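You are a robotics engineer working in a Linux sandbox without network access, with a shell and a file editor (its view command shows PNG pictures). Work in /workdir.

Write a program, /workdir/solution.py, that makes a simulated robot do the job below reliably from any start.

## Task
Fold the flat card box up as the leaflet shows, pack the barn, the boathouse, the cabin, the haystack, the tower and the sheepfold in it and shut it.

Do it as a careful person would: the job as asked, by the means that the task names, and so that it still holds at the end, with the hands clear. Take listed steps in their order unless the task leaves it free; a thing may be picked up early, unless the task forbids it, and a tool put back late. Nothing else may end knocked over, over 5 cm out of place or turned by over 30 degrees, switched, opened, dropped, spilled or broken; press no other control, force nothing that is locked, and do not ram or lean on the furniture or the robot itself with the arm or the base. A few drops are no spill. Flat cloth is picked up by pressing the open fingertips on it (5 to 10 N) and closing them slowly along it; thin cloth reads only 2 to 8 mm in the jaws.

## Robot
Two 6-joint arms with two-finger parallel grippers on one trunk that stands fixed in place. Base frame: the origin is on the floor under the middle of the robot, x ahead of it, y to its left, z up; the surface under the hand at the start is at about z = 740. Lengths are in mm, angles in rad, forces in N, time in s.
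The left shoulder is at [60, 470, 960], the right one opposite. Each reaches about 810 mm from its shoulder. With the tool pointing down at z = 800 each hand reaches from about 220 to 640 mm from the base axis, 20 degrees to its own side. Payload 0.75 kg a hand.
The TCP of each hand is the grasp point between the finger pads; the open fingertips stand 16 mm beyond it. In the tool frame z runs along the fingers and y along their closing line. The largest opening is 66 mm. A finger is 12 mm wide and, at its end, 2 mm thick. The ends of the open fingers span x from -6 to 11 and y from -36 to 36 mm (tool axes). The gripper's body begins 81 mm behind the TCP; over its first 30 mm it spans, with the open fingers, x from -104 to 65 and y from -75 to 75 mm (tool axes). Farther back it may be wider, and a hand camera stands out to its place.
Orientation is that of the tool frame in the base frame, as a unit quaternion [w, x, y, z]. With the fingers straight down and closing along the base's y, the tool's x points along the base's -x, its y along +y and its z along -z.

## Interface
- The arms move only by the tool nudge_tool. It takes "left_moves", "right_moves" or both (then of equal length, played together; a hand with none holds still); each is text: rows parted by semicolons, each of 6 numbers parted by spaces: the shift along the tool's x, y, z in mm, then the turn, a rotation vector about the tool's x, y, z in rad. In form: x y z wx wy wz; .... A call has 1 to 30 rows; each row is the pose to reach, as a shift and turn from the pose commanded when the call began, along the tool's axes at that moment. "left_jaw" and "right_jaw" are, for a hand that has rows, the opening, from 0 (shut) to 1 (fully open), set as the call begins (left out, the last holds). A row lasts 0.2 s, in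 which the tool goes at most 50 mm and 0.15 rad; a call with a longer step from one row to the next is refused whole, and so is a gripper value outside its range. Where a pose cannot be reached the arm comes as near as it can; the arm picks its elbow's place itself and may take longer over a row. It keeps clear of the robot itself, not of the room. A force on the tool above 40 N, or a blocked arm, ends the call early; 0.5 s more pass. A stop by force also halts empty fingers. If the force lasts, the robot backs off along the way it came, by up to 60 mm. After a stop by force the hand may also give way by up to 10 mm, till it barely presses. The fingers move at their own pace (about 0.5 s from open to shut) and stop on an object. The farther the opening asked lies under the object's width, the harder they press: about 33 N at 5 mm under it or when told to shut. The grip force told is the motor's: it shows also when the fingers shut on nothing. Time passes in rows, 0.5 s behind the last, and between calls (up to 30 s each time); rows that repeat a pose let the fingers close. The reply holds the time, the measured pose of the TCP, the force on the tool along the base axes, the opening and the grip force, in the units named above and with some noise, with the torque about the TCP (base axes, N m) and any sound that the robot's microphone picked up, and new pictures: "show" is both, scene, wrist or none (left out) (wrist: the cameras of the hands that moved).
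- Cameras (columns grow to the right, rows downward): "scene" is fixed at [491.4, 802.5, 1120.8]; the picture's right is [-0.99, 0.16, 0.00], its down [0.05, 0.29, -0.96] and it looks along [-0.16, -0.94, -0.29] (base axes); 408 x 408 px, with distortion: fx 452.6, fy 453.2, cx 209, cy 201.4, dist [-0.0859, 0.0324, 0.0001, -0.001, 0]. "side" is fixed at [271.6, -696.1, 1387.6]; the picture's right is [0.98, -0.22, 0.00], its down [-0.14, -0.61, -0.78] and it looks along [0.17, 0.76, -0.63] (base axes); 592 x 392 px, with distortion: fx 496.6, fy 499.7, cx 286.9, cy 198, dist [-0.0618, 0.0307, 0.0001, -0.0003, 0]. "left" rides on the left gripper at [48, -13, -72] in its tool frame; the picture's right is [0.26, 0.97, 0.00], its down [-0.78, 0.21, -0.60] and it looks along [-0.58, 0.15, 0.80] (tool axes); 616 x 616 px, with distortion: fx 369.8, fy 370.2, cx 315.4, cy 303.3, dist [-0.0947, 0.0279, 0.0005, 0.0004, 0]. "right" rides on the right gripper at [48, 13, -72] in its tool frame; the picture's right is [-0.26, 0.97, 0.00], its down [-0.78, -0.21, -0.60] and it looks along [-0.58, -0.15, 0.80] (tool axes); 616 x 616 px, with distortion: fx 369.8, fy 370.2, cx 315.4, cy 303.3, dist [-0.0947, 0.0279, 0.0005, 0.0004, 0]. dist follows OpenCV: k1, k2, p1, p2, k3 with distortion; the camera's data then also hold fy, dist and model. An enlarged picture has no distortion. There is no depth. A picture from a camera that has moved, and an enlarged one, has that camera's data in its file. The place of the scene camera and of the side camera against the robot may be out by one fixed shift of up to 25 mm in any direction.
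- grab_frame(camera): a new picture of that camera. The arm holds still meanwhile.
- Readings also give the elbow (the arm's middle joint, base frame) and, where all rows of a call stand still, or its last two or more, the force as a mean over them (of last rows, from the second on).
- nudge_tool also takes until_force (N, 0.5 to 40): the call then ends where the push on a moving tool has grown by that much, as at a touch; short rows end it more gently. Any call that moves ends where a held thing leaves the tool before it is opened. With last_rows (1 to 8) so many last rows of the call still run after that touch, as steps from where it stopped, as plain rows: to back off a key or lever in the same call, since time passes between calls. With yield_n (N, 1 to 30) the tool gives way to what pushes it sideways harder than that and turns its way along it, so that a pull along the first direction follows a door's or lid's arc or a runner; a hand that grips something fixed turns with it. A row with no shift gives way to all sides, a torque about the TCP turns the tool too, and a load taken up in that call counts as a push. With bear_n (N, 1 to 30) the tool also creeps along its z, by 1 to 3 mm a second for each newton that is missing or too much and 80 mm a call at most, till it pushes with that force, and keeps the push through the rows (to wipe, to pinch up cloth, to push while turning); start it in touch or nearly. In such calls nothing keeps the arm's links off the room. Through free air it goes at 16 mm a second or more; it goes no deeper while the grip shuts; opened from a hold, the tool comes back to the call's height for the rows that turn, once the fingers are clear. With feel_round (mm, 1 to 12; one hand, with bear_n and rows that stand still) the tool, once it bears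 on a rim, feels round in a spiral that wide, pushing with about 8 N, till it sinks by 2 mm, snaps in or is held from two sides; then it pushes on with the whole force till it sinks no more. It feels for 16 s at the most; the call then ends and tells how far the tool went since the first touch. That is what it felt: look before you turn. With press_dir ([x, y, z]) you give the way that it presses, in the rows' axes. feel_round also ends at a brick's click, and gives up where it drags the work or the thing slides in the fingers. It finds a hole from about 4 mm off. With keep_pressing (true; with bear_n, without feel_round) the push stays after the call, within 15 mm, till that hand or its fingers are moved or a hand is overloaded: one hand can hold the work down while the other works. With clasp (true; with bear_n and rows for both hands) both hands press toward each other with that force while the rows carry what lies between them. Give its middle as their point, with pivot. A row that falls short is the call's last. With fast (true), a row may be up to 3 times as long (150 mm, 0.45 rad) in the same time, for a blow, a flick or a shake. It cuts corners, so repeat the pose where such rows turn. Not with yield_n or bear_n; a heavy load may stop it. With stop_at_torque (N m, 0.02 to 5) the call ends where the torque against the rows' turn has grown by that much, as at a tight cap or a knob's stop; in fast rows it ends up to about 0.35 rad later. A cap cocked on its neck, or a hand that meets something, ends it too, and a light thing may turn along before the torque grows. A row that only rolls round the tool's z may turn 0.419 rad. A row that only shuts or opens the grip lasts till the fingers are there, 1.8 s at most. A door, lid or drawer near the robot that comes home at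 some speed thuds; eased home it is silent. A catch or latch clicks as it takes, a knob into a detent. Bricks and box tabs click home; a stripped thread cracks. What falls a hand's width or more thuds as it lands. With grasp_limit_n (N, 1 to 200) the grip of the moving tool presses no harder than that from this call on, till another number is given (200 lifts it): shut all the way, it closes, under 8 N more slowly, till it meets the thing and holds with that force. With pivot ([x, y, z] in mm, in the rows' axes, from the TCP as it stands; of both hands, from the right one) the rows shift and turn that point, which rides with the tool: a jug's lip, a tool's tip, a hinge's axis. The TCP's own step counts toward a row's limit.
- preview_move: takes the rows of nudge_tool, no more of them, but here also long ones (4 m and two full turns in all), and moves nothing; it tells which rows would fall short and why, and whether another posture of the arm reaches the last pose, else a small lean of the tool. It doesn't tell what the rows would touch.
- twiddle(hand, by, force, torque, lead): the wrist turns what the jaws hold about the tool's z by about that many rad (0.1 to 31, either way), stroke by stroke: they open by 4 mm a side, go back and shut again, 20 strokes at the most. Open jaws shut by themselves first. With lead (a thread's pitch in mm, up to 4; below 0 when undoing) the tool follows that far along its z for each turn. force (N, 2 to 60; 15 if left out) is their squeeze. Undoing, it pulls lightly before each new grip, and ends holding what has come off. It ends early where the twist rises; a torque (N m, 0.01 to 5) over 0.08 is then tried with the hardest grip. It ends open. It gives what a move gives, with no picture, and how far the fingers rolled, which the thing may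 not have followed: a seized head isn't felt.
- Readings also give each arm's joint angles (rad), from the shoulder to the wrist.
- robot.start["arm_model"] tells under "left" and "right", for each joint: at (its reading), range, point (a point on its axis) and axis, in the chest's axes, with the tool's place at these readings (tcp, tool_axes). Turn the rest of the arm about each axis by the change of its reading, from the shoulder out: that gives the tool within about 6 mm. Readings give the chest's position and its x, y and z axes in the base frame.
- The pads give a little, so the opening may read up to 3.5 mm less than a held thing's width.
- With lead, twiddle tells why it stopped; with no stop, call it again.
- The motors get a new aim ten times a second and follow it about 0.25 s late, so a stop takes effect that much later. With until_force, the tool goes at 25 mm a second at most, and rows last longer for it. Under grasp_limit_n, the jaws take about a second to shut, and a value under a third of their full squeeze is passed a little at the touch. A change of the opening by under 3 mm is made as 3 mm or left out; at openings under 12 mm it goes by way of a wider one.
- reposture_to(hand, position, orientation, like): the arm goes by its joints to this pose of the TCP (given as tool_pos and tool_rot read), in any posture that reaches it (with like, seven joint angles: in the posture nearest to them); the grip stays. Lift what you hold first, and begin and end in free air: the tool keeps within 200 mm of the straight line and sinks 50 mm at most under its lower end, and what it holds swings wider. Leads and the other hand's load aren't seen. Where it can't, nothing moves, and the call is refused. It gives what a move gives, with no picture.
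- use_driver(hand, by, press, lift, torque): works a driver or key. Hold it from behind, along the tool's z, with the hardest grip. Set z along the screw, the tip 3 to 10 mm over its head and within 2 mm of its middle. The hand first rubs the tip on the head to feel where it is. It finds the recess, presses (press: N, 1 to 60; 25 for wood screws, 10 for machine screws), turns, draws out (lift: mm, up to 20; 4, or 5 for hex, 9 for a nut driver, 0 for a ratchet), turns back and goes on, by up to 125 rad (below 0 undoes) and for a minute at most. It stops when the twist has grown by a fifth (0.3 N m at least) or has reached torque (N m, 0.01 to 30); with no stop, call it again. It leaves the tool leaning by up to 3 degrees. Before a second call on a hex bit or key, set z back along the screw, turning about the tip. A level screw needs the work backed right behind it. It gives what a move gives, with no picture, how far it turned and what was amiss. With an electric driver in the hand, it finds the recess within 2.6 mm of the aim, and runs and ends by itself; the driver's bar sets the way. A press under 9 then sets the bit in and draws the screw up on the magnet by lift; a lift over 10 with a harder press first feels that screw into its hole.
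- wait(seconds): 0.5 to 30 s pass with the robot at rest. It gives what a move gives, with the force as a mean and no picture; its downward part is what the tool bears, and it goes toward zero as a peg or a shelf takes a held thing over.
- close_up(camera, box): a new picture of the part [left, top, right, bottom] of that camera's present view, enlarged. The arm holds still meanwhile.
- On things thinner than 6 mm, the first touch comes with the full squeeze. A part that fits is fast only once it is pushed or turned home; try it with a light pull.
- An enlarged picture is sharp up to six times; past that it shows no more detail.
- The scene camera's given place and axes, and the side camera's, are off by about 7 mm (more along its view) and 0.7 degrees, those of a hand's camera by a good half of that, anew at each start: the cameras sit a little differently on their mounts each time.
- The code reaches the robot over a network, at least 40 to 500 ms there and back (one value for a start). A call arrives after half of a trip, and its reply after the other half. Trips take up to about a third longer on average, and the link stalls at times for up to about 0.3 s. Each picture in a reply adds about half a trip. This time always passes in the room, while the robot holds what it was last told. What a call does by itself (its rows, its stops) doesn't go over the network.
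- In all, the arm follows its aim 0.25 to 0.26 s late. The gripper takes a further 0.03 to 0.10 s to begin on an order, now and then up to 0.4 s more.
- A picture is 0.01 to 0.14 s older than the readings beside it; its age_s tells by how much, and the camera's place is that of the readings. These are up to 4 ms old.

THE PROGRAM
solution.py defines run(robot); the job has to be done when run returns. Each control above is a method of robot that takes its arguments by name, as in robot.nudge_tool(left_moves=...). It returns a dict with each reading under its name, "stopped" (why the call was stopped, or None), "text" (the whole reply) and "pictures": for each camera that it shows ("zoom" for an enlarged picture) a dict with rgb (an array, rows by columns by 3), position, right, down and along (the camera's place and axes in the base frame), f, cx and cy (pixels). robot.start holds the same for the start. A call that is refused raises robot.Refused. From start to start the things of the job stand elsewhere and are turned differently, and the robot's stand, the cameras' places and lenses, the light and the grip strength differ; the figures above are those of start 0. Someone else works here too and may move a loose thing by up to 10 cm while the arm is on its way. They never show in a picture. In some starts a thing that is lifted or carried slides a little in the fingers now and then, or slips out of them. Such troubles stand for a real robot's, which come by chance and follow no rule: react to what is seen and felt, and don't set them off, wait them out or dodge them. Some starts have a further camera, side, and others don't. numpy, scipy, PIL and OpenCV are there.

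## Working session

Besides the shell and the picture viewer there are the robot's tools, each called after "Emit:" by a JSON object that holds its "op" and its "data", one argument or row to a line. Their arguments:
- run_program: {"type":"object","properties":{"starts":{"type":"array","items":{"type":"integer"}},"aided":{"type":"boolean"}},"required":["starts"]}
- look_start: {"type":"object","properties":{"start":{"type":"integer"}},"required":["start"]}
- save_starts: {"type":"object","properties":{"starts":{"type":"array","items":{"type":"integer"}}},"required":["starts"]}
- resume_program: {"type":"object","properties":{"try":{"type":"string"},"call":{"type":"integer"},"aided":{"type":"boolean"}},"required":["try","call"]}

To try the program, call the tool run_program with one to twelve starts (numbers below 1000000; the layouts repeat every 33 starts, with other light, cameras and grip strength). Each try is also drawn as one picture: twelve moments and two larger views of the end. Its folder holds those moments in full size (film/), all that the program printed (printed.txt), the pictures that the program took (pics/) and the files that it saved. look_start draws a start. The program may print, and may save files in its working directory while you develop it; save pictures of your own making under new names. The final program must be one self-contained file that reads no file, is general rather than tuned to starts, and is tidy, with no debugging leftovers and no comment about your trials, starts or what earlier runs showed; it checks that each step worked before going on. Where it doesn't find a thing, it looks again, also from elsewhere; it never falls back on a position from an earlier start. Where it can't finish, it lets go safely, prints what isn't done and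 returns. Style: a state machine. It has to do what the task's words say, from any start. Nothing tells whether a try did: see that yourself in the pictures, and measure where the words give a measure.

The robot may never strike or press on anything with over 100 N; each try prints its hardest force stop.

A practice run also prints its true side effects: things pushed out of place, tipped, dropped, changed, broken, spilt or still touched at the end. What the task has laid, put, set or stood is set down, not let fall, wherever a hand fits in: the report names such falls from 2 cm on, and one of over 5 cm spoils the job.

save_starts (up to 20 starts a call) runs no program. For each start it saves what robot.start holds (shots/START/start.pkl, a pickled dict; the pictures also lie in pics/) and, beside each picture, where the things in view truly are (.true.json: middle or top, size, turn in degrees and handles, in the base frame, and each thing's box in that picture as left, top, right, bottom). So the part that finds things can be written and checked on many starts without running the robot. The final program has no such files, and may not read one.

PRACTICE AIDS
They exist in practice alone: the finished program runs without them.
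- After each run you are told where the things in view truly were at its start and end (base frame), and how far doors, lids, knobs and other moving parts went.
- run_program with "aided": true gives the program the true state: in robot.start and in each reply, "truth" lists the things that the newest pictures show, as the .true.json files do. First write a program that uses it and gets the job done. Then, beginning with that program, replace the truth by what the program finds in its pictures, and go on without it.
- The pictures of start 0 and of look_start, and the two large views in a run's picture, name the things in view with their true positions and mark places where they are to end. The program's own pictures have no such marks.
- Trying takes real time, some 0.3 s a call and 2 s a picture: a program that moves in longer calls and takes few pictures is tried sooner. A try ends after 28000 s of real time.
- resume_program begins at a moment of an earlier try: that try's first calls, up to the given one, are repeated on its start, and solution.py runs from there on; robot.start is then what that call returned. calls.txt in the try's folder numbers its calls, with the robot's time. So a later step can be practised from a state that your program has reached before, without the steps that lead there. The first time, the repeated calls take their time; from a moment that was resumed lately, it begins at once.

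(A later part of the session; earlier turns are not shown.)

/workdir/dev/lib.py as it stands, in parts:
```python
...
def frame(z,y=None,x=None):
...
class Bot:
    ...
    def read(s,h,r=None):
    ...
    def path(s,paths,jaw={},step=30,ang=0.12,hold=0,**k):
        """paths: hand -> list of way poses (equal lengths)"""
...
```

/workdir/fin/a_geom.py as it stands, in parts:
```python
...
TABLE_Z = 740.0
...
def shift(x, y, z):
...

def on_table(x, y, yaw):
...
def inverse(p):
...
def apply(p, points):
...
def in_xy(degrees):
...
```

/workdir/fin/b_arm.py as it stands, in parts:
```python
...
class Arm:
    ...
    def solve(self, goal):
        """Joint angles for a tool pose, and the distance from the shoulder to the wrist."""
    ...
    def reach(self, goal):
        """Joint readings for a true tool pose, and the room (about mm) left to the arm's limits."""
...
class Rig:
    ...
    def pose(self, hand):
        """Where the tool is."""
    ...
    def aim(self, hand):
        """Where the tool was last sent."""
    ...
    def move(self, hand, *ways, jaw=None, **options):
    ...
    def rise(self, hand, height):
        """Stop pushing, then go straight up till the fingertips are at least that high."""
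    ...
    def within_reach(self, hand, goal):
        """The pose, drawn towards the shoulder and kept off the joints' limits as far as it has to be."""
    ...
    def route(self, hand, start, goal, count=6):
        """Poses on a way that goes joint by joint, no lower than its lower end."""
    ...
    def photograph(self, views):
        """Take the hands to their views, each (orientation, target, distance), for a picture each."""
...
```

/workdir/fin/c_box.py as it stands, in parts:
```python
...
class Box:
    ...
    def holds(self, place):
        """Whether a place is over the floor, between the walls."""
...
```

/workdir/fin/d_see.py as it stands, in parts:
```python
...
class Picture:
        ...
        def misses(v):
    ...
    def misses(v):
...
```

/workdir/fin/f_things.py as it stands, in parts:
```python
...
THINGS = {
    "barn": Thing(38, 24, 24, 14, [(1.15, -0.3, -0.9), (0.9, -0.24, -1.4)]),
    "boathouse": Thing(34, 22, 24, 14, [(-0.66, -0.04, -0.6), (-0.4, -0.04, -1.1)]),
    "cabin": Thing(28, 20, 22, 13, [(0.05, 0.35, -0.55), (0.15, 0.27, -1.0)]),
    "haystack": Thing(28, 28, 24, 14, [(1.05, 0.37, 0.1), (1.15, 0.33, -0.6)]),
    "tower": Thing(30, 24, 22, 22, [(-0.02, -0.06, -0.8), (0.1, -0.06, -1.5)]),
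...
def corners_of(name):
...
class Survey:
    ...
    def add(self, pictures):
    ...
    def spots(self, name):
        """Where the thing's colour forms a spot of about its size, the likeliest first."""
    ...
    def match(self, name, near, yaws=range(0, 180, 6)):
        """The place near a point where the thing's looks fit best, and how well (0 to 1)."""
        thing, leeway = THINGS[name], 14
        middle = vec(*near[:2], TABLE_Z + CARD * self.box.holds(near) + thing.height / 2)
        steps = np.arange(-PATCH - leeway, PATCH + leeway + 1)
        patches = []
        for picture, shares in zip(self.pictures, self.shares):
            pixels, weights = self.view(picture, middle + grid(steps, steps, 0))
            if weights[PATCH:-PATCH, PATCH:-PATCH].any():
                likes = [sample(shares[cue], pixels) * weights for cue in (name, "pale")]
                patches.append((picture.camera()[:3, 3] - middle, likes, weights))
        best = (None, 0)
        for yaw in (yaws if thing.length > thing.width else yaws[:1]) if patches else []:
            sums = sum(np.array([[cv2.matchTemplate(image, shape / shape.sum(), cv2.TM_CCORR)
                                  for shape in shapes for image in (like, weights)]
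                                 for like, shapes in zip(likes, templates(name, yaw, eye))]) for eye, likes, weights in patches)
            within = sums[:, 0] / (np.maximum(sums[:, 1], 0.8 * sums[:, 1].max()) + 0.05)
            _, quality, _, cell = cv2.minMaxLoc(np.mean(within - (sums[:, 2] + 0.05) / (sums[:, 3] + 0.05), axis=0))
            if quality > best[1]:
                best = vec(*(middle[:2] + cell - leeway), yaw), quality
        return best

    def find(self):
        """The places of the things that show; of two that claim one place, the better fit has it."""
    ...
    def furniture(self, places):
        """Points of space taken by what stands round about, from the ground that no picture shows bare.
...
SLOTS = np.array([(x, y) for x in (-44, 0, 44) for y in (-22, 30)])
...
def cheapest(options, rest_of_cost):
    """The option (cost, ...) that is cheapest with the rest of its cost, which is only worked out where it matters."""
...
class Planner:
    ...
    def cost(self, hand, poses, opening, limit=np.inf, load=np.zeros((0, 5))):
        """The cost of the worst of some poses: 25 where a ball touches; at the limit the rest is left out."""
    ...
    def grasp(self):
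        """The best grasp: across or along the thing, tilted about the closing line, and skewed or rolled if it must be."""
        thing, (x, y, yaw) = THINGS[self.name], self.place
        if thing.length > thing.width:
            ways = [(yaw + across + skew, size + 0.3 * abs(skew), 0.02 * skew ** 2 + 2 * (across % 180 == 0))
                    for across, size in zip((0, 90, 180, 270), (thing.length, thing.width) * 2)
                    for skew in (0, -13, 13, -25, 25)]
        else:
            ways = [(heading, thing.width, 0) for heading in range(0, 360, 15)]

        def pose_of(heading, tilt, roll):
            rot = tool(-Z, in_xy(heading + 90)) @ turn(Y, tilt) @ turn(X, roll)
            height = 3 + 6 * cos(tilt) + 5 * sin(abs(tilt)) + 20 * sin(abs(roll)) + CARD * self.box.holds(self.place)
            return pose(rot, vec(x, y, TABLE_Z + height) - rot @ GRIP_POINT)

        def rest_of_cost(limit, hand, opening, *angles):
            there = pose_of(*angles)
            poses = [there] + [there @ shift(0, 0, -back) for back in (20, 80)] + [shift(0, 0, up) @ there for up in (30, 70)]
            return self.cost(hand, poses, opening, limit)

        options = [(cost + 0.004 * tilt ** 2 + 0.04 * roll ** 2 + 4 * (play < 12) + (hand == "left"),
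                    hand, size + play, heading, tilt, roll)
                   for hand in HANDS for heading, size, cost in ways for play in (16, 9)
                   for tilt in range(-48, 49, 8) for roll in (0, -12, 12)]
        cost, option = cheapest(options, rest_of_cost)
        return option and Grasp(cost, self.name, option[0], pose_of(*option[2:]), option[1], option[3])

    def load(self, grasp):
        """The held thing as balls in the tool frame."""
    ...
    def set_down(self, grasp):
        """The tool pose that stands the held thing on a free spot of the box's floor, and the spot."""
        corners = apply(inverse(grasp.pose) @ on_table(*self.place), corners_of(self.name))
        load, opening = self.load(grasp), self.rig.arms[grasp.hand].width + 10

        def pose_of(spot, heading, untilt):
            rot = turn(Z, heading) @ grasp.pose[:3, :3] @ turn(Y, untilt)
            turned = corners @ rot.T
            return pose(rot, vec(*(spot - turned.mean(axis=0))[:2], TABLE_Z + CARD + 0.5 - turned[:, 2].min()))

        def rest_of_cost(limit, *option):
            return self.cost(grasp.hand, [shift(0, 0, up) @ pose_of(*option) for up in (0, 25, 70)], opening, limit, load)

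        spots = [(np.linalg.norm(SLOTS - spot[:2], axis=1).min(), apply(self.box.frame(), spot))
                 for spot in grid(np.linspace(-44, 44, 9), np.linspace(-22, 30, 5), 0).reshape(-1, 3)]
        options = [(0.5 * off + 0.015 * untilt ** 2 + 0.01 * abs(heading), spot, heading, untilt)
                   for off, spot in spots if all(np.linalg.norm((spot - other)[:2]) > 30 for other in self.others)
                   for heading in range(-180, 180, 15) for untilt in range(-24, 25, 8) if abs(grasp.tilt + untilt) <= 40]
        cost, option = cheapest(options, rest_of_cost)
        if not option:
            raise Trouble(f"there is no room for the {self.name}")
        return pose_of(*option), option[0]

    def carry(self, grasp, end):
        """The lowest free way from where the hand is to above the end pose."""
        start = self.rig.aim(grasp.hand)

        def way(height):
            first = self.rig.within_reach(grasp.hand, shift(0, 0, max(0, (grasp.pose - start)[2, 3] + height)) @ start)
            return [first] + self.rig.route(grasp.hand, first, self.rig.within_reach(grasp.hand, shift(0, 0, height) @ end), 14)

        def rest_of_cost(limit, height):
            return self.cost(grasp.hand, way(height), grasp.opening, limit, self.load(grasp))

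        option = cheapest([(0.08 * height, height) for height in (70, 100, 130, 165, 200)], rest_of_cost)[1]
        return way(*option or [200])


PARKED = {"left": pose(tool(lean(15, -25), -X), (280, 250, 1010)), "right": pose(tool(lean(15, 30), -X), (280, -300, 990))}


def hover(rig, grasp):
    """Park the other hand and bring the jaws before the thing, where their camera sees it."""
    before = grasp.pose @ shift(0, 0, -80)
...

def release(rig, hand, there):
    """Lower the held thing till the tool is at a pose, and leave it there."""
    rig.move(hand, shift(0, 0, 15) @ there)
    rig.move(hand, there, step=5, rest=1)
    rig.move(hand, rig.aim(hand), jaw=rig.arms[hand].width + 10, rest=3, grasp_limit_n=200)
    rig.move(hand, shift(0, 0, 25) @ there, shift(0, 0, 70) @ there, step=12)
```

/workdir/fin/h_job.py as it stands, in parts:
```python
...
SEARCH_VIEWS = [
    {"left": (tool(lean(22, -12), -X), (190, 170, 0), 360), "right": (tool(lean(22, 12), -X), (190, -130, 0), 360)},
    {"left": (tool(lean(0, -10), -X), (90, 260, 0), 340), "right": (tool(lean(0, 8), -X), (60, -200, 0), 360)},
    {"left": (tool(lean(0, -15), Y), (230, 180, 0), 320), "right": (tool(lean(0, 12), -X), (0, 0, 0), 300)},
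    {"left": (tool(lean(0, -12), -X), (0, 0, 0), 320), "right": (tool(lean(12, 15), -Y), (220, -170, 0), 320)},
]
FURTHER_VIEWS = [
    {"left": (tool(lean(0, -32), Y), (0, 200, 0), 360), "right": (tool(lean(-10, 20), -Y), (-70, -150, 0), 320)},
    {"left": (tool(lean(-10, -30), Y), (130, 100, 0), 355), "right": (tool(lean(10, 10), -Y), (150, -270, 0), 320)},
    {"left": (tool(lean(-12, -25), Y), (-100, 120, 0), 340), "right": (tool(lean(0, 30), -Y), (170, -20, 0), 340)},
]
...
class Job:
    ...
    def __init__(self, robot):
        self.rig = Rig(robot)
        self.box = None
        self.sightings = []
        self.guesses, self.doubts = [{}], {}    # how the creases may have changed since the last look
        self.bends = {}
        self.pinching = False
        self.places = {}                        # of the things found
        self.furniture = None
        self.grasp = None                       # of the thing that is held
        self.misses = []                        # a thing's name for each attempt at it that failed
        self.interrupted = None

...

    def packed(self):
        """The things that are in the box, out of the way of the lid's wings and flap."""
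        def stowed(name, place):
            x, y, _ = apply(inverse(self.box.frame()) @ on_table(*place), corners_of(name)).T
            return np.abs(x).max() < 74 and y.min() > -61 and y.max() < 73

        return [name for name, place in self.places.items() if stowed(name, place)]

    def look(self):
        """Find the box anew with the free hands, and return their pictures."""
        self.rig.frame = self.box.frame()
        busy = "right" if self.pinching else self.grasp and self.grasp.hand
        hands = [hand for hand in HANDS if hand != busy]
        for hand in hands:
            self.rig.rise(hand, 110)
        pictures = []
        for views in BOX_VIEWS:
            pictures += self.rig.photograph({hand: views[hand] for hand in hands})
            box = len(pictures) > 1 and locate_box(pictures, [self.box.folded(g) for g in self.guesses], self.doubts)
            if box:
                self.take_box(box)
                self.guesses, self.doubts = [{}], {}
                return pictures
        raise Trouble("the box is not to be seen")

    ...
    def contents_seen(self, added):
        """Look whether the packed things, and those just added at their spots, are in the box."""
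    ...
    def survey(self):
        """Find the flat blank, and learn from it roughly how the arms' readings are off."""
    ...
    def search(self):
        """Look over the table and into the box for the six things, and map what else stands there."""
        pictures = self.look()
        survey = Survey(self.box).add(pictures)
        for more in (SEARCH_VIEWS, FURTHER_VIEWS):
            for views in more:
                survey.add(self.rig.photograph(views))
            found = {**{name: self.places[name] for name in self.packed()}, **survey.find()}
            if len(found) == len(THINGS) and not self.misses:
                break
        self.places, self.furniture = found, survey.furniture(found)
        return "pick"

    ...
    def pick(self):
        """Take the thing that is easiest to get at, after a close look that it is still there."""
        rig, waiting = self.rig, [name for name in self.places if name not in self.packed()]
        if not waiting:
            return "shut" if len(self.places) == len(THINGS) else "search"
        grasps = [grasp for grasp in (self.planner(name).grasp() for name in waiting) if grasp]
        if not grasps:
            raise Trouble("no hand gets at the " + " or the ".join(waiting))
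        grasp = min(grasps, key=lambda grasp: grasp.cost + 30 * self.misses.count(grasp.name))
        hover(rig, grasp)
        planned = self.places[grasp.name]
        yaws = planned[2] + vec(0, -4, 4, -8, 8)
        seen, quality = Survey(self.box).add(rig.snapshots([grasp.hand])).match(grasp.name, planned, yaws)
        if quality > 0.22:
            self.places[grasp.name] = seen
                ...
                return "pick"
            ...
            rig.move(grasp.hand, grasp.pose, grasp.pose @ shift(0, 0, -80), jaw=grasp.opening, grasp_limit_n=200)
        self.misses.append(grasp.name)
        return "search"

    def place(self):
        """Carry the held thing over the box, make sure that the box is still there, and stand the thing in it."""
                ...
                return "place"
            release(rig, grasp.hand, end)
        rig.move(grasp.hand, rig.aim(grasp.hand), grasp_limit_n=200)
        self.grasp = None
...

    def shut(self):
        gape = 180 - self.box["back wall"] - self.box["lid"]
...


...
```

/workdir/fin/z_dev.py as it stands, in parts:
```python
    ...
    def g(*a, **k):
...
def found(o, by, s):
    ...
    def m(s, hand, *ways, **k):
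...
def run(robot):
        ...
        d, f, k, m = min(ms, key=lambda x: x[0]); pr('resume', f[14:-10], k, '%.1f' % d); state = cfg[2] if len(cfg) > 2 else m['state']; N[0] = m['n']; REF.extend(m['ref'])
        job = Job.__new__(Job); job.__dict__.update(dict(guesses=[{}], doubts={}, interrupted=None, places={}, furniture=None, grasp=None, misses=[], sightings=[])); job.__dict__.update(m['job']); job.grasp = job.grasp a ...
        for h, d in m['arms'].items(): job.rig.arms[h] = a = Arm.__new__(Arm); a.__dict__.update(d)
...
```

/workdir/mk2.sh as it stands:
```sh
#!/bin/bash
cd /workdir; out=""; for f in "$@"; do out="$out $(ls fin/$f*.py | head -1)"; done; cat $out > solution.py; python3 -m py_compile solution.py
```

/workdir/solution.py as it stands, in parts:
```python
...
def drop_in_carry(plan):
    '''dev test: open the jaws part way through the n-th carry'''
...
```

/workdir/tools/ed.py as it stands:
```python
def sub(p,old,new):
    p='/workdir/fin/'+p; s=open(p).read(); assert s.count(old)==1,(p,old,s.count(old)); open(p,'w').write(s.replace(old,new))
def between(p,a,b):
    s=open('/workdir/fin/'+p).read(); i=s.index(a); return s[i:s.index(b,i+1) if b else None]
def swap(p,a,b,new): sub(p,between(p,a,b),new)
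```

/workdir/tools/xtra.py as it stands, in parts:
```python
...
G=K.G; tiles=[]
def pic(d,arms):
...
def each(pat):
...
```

View /workdir/v/a.png

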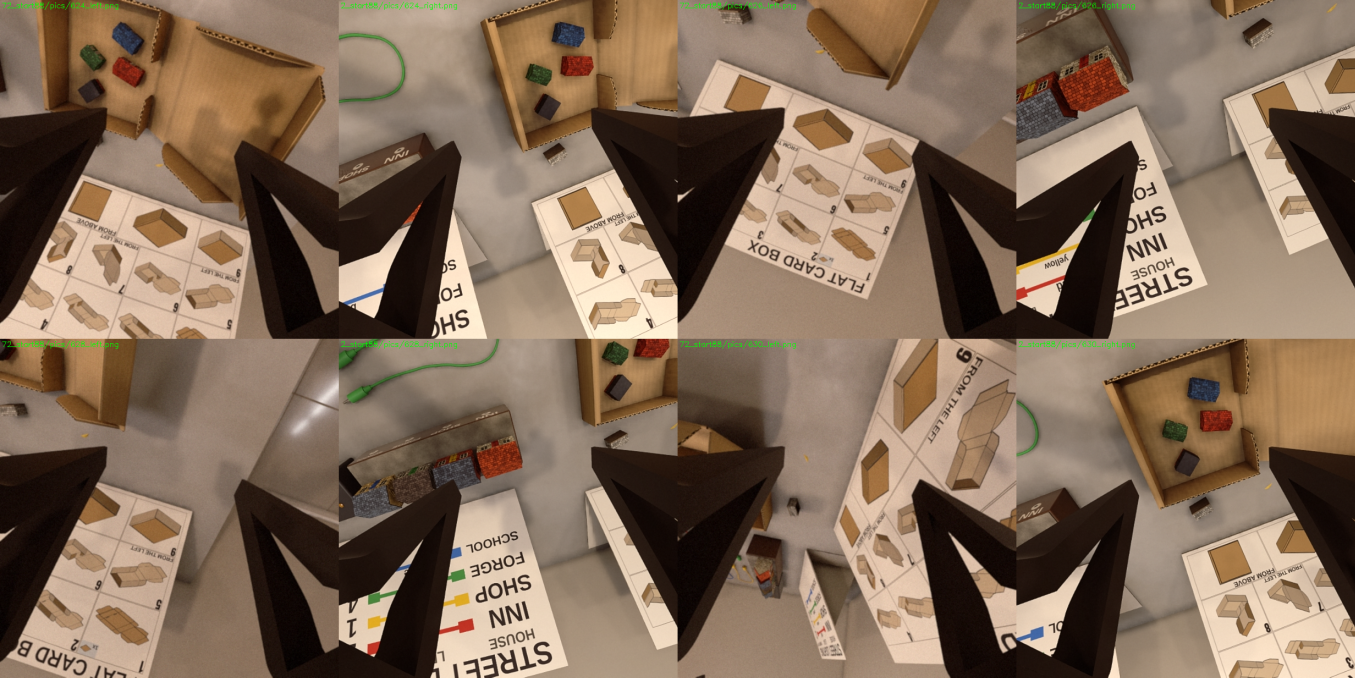

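```bash
cd /workdir/tools && python3 - <<'E'
from ed import *
sub('f_things.py','''            _, quality, _, cell = cv2.minMaxLoc(np.mean(within - (sums[:, 2] + 0.05) / (sums[:, 3] + 0.05), axis=0))
''','''            contrasts = within - (sums[:, 2] + 0.05) / (sums[:, 3] + 0.05)
            _, quality, _, cell = cv2.minMaxLoc(np.maximum(contrasts.mean(axis=0), 0.8 * contrasts[0]))
''')
sub('f_things.py','''            return self.cost(hand, poses, opening, limit)

''','''            return max(self.cost(hand, poses, opening, limit), self.cost(hand, [there], size, limit))

''')
sub('f_things.py','''        def rest_of_cost(limit, hand, opening, *angles):
''','''        def rest_of_cost(limit, hand, opening, size, *angles):
''')
sub('f_things.py','hand, size + play, heading, tilt, roll)','hand, size + play, size - 4, heading, tilt, roll)')
sub('f_things.py','pose_of(*option[2:]), option[1], option[3])','pose_of(*option[3:]), option[1], option[4])')
swap('f_things.py','    def carry(self','PARKED = ','''    def carry(self, grasp, end):
        """The lowest free way from where the hand is to above the end pose; it may swerve round the open lid."""
        rig, hand = self.rig, grasp.hand
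        start = rig.aim(hand)

        def way(height, swerve):
            first = rig.within_reach(hand, shift(0, 0, max(0, (grasp.pose - start)[2, 3] + height)) @ start)
            last = rig.within_reach(hand, shift(0, 0, height) @ end)
            middle = rig.within_reach(hand, shift(*swerve * in_xy(-55)) @ rig.route(hand, first, last, 2)[0])
            return [first] + rig.route(hand, first, middle, 8) + rig.route(hand, middle, last, 8)

        def rest_of_cost(limit, *option):
            return self.cost(hand, way(*option), rig.arms[hand].width, limit, self.load(grasp))

        option = cheapest([(0.1 * height + 0.01 * swerve, height, swerve)
                           for height in (66, 90, 120, 160, 200) for swerve in (0, 40, 80, 120)], rest_of_cost)[1]
        return way(*option or (200, 0))


''')
swap('f_things.py','def release(',None,'''def release(rig, hand, there):
    """Lower the held thing till the tool is at a pose, and leave it there; tells whether it was held till then."""
    rig.move(hand, shift(0, 0, 15) @ there)
    rig.move(hand, there, step=5, rest=1)
    width = rig.arms[hand].width
    rig.move(hand, rig.aim(hand), jaw=width + 10, rest=3, grasp_limit_n=200)
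    rig.move(hand, shift(0, 0, 25) @ there, shift(0, 0, 70) @ there, step=12)
    return width > 10
''')
sub('h_job.py','''        self.misses = []                        # a thing's name for each attempt at it that failed
''','''        self.misses = Counter()                 # failed attempts at each thing
        self.fallen = set()                     # things that slipped from the jaws and have not been set down since
''')
swap('h_job.py','    def packed(self','    def look(self','''    def packed(self):
        """The things in the box that are out of the way of the lid's wings and flap, and need not be set down anew."""
        def stowed(name, place):
            x, y, _ = apply(inverse(self.box.frame()) @ on_table(*place), corners_of(name)).T
            return np.abs(x).max() < 74 and y.min() > -61 and y.max() < 73

        return [name for name, place in self.places.items()
                if stowed(name, place) and (name not in self.fallen or self.misses[name] > 2)]

''')
swap('h_job.py','''        for more in (SEARCH_VIEWS''','''        self.places, self.furniture''','''        found = {name: self.places[name] for name in self.packed()}
        for more in (SEARCH_VIEWS, FURTHER_VIEWS):
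            for views in more:
                survey.add(self.rig.photograph(views))
            found.update(survey.find())
            if len(found) == len(THINGS) and not self.misses:
                break
''')
sub('h_job.py','''        grasp = min(grasps, key=lambda grasp: grasp.cost + 30 * self.misses.count(grasp.name))
''','''        grasp = min(grasps, key=lambda g: g.cost + 30 * self.misses[g.name] - 70 * self.box.holds(self.places[g.name]))
''')
sub('h_job.py','''        self.misses.append(grasp.name)
        return "search"

    def place''','''        self.misses[grasp.name] += 1
        return "search"

    def place''')
swap('h_job.py','''            release(rig, grasp.hand, end)
''','    def shut(self','''            held = release(rig, grasp.hand, end)
        rig.move(grasp.hand, rig.aim(grasp.hand), grasp_limit_n=200)
        self.grasp = None
        del self.places[grasp.name]
        self.fallen = self.fallen - {grasp.name} if held else self.fallen | {grasp.name}
        rig.rise(grasp.hand, TABLE_Z + 180)
        if held and self.contents_seen({grasp.name: spot}):
            return "pick"
        self.misses[grasp.name] += 1
        return "search"

''')
sub('z_dev.py',"grasp=None, misses=[], sightings=[])); job.__dict__.update(m['job']);","grasp=None, fallen=set(), sightings=[])); job.__dict__.update(m['job']); job.misses = Counter(getattr(job, 'misses', []));")
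E
cd .. && cat tools/evp.py | head -40; python3 tools/xev.py '072_start88' find | cut -c1-200
```

```text
"""plan the packing offline on recorded surveys"""
import sys,time; sys.path.insert(0,'/workdir/tools')
from idata import *
G=K.G; np.set_printoptions(precision=0,suppress=True,linewidth=200); ims=[]
def plan(arms,box,fur,places,quiet=False):
    rig=G['Rig'].__new__(G['Rig']); rig.arms=arms; rig.frame=np.eye(4); out=[]; places=dict(places)
    while True:
        t0=time.process_time(); Ps=[G['Planner'](rig,box,fur,places,n) for n in places if not box.holds(places[n])]
        if not Ps: break
        gs=[(p.grasp(),p) for p in Ps]; gs=[g for g in gs if g[0]]
        if not gs: out.append('NONE %s'%[(p.name,p.place) for p in Ps]); break
        g,p=min(gs,key=lambda g:g[0].cost); arms[g.hand].width=g.opening-16; end,spot=p.set_down(g); way=p.carry(g,end)
        c2=p.cost(g.hand,[G['shift'](0,0,u)@end for u in (0,25,70)],g.opening-6,np.inf,p.load(g)); c3=p.cost(g.hand,way,g.opening,np.inf,p.load(g))
        rel=G['inverse'](g.pose)@G['on_table'](*p.place); T=end@rel; places[g.name]=np.r_[spot[:2],G['yaw_of'](T)]
        out.append('%s%s %s c%.0f t%d |c%.0f u%.0f |c%.0f h%.0f %.0fs'%(g.name[:3],p.place[:2],g.hand[0],g.cost,g.tilt,c2,np.degrees(np.arccos(min(T[2,2],1))),c3,way[0][2,3]-g.pose[2,3],time.process_time()-t0))
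    return out
if __name__=='__main__':
  for run,P,box,T in sets(sys.argv[1].split(',')):
    S=G['Survey'](box).add(P); places=S.find(); t0=time.process_time(); fur=S.furniture(places); print(run,len(places),len(fur),'%.1fs'%(time.process_time()-t0))
    im=np.full((460,330,3),255,np.uint8)
    for q in sorted(fur.tolist()+box.walls()[::5].tolist(),key=lambda q:q[2]): h=int((q[2]-740)*1.25); cv2.circle(im,(int((q[0]-220)/2),int((440-q[1])/2)),2,(255-h,80,h),-1)
    for q in places.values(): cv2.circle(im,(int((q[0]-220)/2),int((440-q[1])/2)),7,(0,160,0),2)
    ims.append(im); print('\n'.join(plan({p.arm.name:p.arm for p in P},box,fur,places)))
  cv2.imwrite('/workdir/v/a.png',np.hstack(ims))
start88 find 6 bar0.79[1 0 1] cab0.74[2 2 2] boa0.72[2 1 2] tow0.70[ 2  1 -3] hay0.70[1 2 0] she0.68[2 0 0] | 2nd 0.19 0.00 0.29 0.06 0.13 0.21
start88 find 5 bar0.77[ 1 -1  2] cab0.72[2 2 2] boa0.72[2 1 2] tow0.70[ 2  1 -3] she0.67[1 1 4] | 2nd 0.19 0.00 0.29 0.06 0.14 0.22
```

```bash
cd /workdir && cat >> tools/xtra.py <<'E'
def raw(f,arms):
    import json
    d=json.load(open(f[:-4]+'.json')); d['rgb']=cv2.imread(f)[...,::-1].copy(); a=arms[f[:-4].split('_')[-1]]
    a.joints=a.solve(G['camera_pose'](d)@G['inverse'](a.given_mount))[0]; return G['Picture'](d,a)
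E
cat > tools/xpl.py <<'E'
"""xpl.py glob : plan the packing on stored surveys"""
import sys,time; sys.path.insert(0,'/workdir/tools')
from xtra import *
def plan(arms,box,fur,places):
    rig=G['Rig'].__new__(G['Rig']); rig.arms=arms; rig.frame=np.eye(4); out=[]; places=dict(places)
    while True:
        Ps=[G['Planner'](rig,box,fur,places,n) for n in places if not box.holds(places[n])]
        if not Ps: break
        gs=[(p.grasp(),p) for p in Ps]; gs=[g for g in gs if g[0]]
        if not gs: out.append('NONE'); break
        g,p=min(gs,key=lambda g:g[0].cost); a=arms[g.hand]; a.width=g.opening-16; a.aim=a.reach(g.pose)[0]; end,spot=p.set_down(g); way=p.carry(g,end)
        c2=p.cost(g.hand,[G['shift'](0,0,u)@end for u in (0,25,70)],g.opening-6,np.inf,p.load(g)); c3=p.cost(g.hand,way,a.width,np.inf,p.load(g))
        T=end@G['inverse'](g.pose)@G['on_table'](*p.place); places[g.name]=np.r_[spot[:2],G['yaw_of'](T)]
        out.append('%s %.0f/%.0f/%.0f h%.0f-%.0f'%(g.hand[0],g.cost,c2,c3,way[0][2,3]-g.pose[2,3],max(w[2,3] for w in way)-g.pose[2,3]))
    return out
if __name__=='__main__':
  done=set()
  for run,e,arms in each(sys.argv[1]):
    if e['by']!='find' or run in done: continue
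    done.add(run); box=G['Box'](*e['box']); S=G['Survey'](box).add([pic(d,arms) for d in e['pics']]); F=S.find(); t=time.process_time()
    print(run[4:],' | '.join(plan(arms,box,S.furniture(F),F)),'%.0fs'%(time.process_time()-t),flush=True)
E
python3 - <<'E'
import sys; sys.path.insert(0,'/workdir/tools')
from xtra import *
for run in ('072_start88',):
    D,arms=K.read(run); fs=sorted(glob.glob('/workdir/runs/%s/pics/*.png'%run))[-16:]; box=G['Box'](*[l for l in D['looks'] if l['box']][-1]['box'])
    S=G['Survey'](box).add([raw(f,arms) for f in fs]); F=S.find(); print({n:(p.round(),round(S.match(n,p)[1],2)) for n,p in F.items()}, [S.match('sheepfold',s) for s in S.spots('sheepfold')][:2])
E
timeout 560 python3 tools/xpl.py '07[12]*'
```

```text
{'barn': (array([387., -15.,  78.]), 0.79), 'boathouse': (array([345., -23.,  66.]), 0.71), 'cabin': (array([383., -71.,  60.]), 0.71), 'tower': (array([430., -70., 132.]), 0.56)} [(array([517., -67., 108.]), 0.3485682010650635), (array([325.,  91.,  72.]), 0.18656647205352783)]
start40 r 0/0/0 h66-70 | r 0/0/0 h66-70 | r 1/0/0 h66-70 | r 5/0/0 h66-70 | l 9/1/4 h90-99 | l 10/0/1 h66-72 2s
start44 r 0/0/0 h66-69 | r 4/0/0 h66-70 | r 6/0/0 h66-70 | l 10/0/0 h120-128 | l 14/2/3 h90-97 | l 17/1/0 h66-72 6s
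start50 r 0/0/0 h66-69 | l 2/0/0 h90-93 | r 3/0/0 h66-70 | r 3/0/0 h66-69 | l 8/5/3 h120-131 | r 9/15/1 h66-75 2s
start58 l 1/0/0 h90-96 | l 1/0/3 h90-96 | r 2/0/0 h66-70 | r 4/0/1 h66-69 | l 5/2/0 h66-72 | l 9/24/1 h66-69 2s
start61 r 0/0/0 h66-70 | l 4/0/0 h90-93 | r 4/0/0 h66-72 | r 10/0/0 h66-72 | l 10/0/0 h66-75 | l 11/42/0 h66-74 3s
start66 r 1/0/0 h66-70 | l 1/0/0 h90-95 | r 2/0/0 h66-70 | r 4/0/0 h66-72 | l 8/1/1 h90-96 | l 9/25/3 h66-72 5s
start68 r 0/0/0 h66-69 | r 1/0/0 h66-70 | r 2/0/0 h66-71 | l 10/1/2 h90-95 | l 16/4/4 h90-99 | r 17/2/1 h66-76 12s
start75 l 1/0/0 h90-94 | l 2/0/2 h90-93 | r 2/0/1 h66-70 | l 5/0/0 h66-69 | l 7/0/0 h90-93 | l 17/4/3 h66-71 5s
start78 r 0/0/0 h66-70 | l 1/1/0 h66-73 | r 1/0/0 h66-70 | l 2/0/0 h90-95 | l 5/3/2 h66-72 | r 6/3/0 h66-74 1s
start87 r 0/0/0 h66-69 | r 2/0/0 h66-69 | l 3/0/4 h66-70 | l 4/3/1 h66-72 | r 4/0/0 h66-73 | l 5/28/4 h90-98 2s
start88 l 1/0/4 h66-72 | l 2/0/3 h90-94 | r 3/0/0 h66-69 | r 3/0/0 h66-70 | r 4/0/0 h66-70 | l 13/1/1 h66-74 2s
start93 r 0/0/0 h66-70 | l 1/0/1 h90-96 | l 2/4/3 h120-125 | l 6/1/1 h66-69 | r 5/0/0 h66-73 | l 16/0/3 h90-98 5s
```

```bash
cd /workdir/tools && python3 - <<'E'
from ed import *
sub('f_things.py','0.8 * contrasts[0]','0.85 * contrasts[0]')
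sub('f_things.py','''        spots = [(np.linalg.norm(SLOTS - spot[:2], axis=1).min(), apply(self.box.frame(), spot))
''','''        spots = [(0.5 * np.linalg.norm(SLOTS - spot[:2], axis=1).min() + 0.15 * (44 - abs(spot[0])), apply(self.box.frame(), spot))
''')
sub('f_things.py','''        options = [(0.5 * off + 0.015''','''        options = [(cost + 0.015''')
sub('f_things.py','for off, spot in spots if','for cost, spot in spots if')
sub('f_things.py','''a free spot of the box's floor, and the spot."""''','''a free spot of the box's floor, and the spot.

        The corners are filled first, which leaves the roomy middle for the awkward grasps.
        """''')
E
cd ..; timeout 560 python3 tools/xpl.py '07[012]*' | sed 's/ h[0-9-]*//g'
```

```text
start10 r 0/0/0 | r 1/0/1 | l 4/0/0 | r 7/1/1 | r 6/0/2 | l 10/3/2 3s
start31 r 0/0/0 | r 2/0/0 | l 3/0/0 | r 7/0/0 | l 10/0/3 | l 16/0/2 4s
start4 r 1/0/0 | r 2/0/0 | r 2/0/0 | r 2/1/0 | l 3/0/0 | r 6/2/0 1s
start5 r 0/0/0 | r 1/0/0 | l 1/4/4 | r 3/0/0 | r 12/0/1 | l 22/3/3 6s
start40 r 0/0/0 | r 0/0/0 | r 1/0/0 | r 5/1/0 | l 9/0/2 | l 10/0/1 2s
start44 r 0/0/0 | r 4/0/0 | r 6/0/0 | l 10/0/4 | l 14/0/1 | l 17/1/0 6s
start50 r 0/0/0 | l 2/1/0 | r 3/0/0 | r 3/0/0 | l 8/0/3 | r 9/1/1 2s
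start58 l 1/2/3 | l 1/3/4 | r 2/0/0 | r 4/0/1 | l 5/0/0 | l 9/2/1 2s
start61 r 0/0/0 | l 4/0/0 | r 4/0/0 | r 10/0/0 | l 10/1/0 | l 11/0/1 3s
start66 r 1/0/0 | l 1/3/2 | r 2/0/0 | r 4/0/0 | l 8/0/1 | l 9/1/3 4s
start68 r 0/0/0 | r 1/0/0 | r 2/0/0 | l 10/2/3 | l 16/0/0 | r 17/0/1 11s
start75 l 1/0/1 | l 2/0/0 | r 2/0/1 | l 5/3/0 | l 7/0/0 | l 17/0/3 5s
start78 r 0/0/0 | l 1/4/4 | r 1/0/0 | l 2/0/0 | l 5/0/0 | r 6/0/0 1s
start87 r 0/0/0 | r 2/0/0 | l 3/0/3 | l 4/0/0 | r 4/0/0 | l 5/8/1 2s
start88 l 1/6/4 | l 2/0/0 | r 3/0/0 | r 3/0/0 | r 4/0/0 | l 13/1/1 2s
start93 r 0/1/0 | l 1/4/3 | l 2/1/1 | l 6/1/1 | r 5/0/0 | l 16/10/3 5s
```

```bash
cd /workdir && cat > fin/g1.py <<'E'
def HOOK(job):
    s = zlib.crc32(job.rig.robot.start['pictures']['left']['rgb'].tobytes()); r = np.random.default_rng(s)
    drop_in_carry({int(r.integers(2, 7)): int(r.choice([5, 10, 13, 14, 15, 16]))})
E
./mk2.sh a_ b_ c_ d_ e_ f_ h_ z_ g1; python3 -m pyflakes solution.py 2>/dev/null | head
```

```text
(no output)
```

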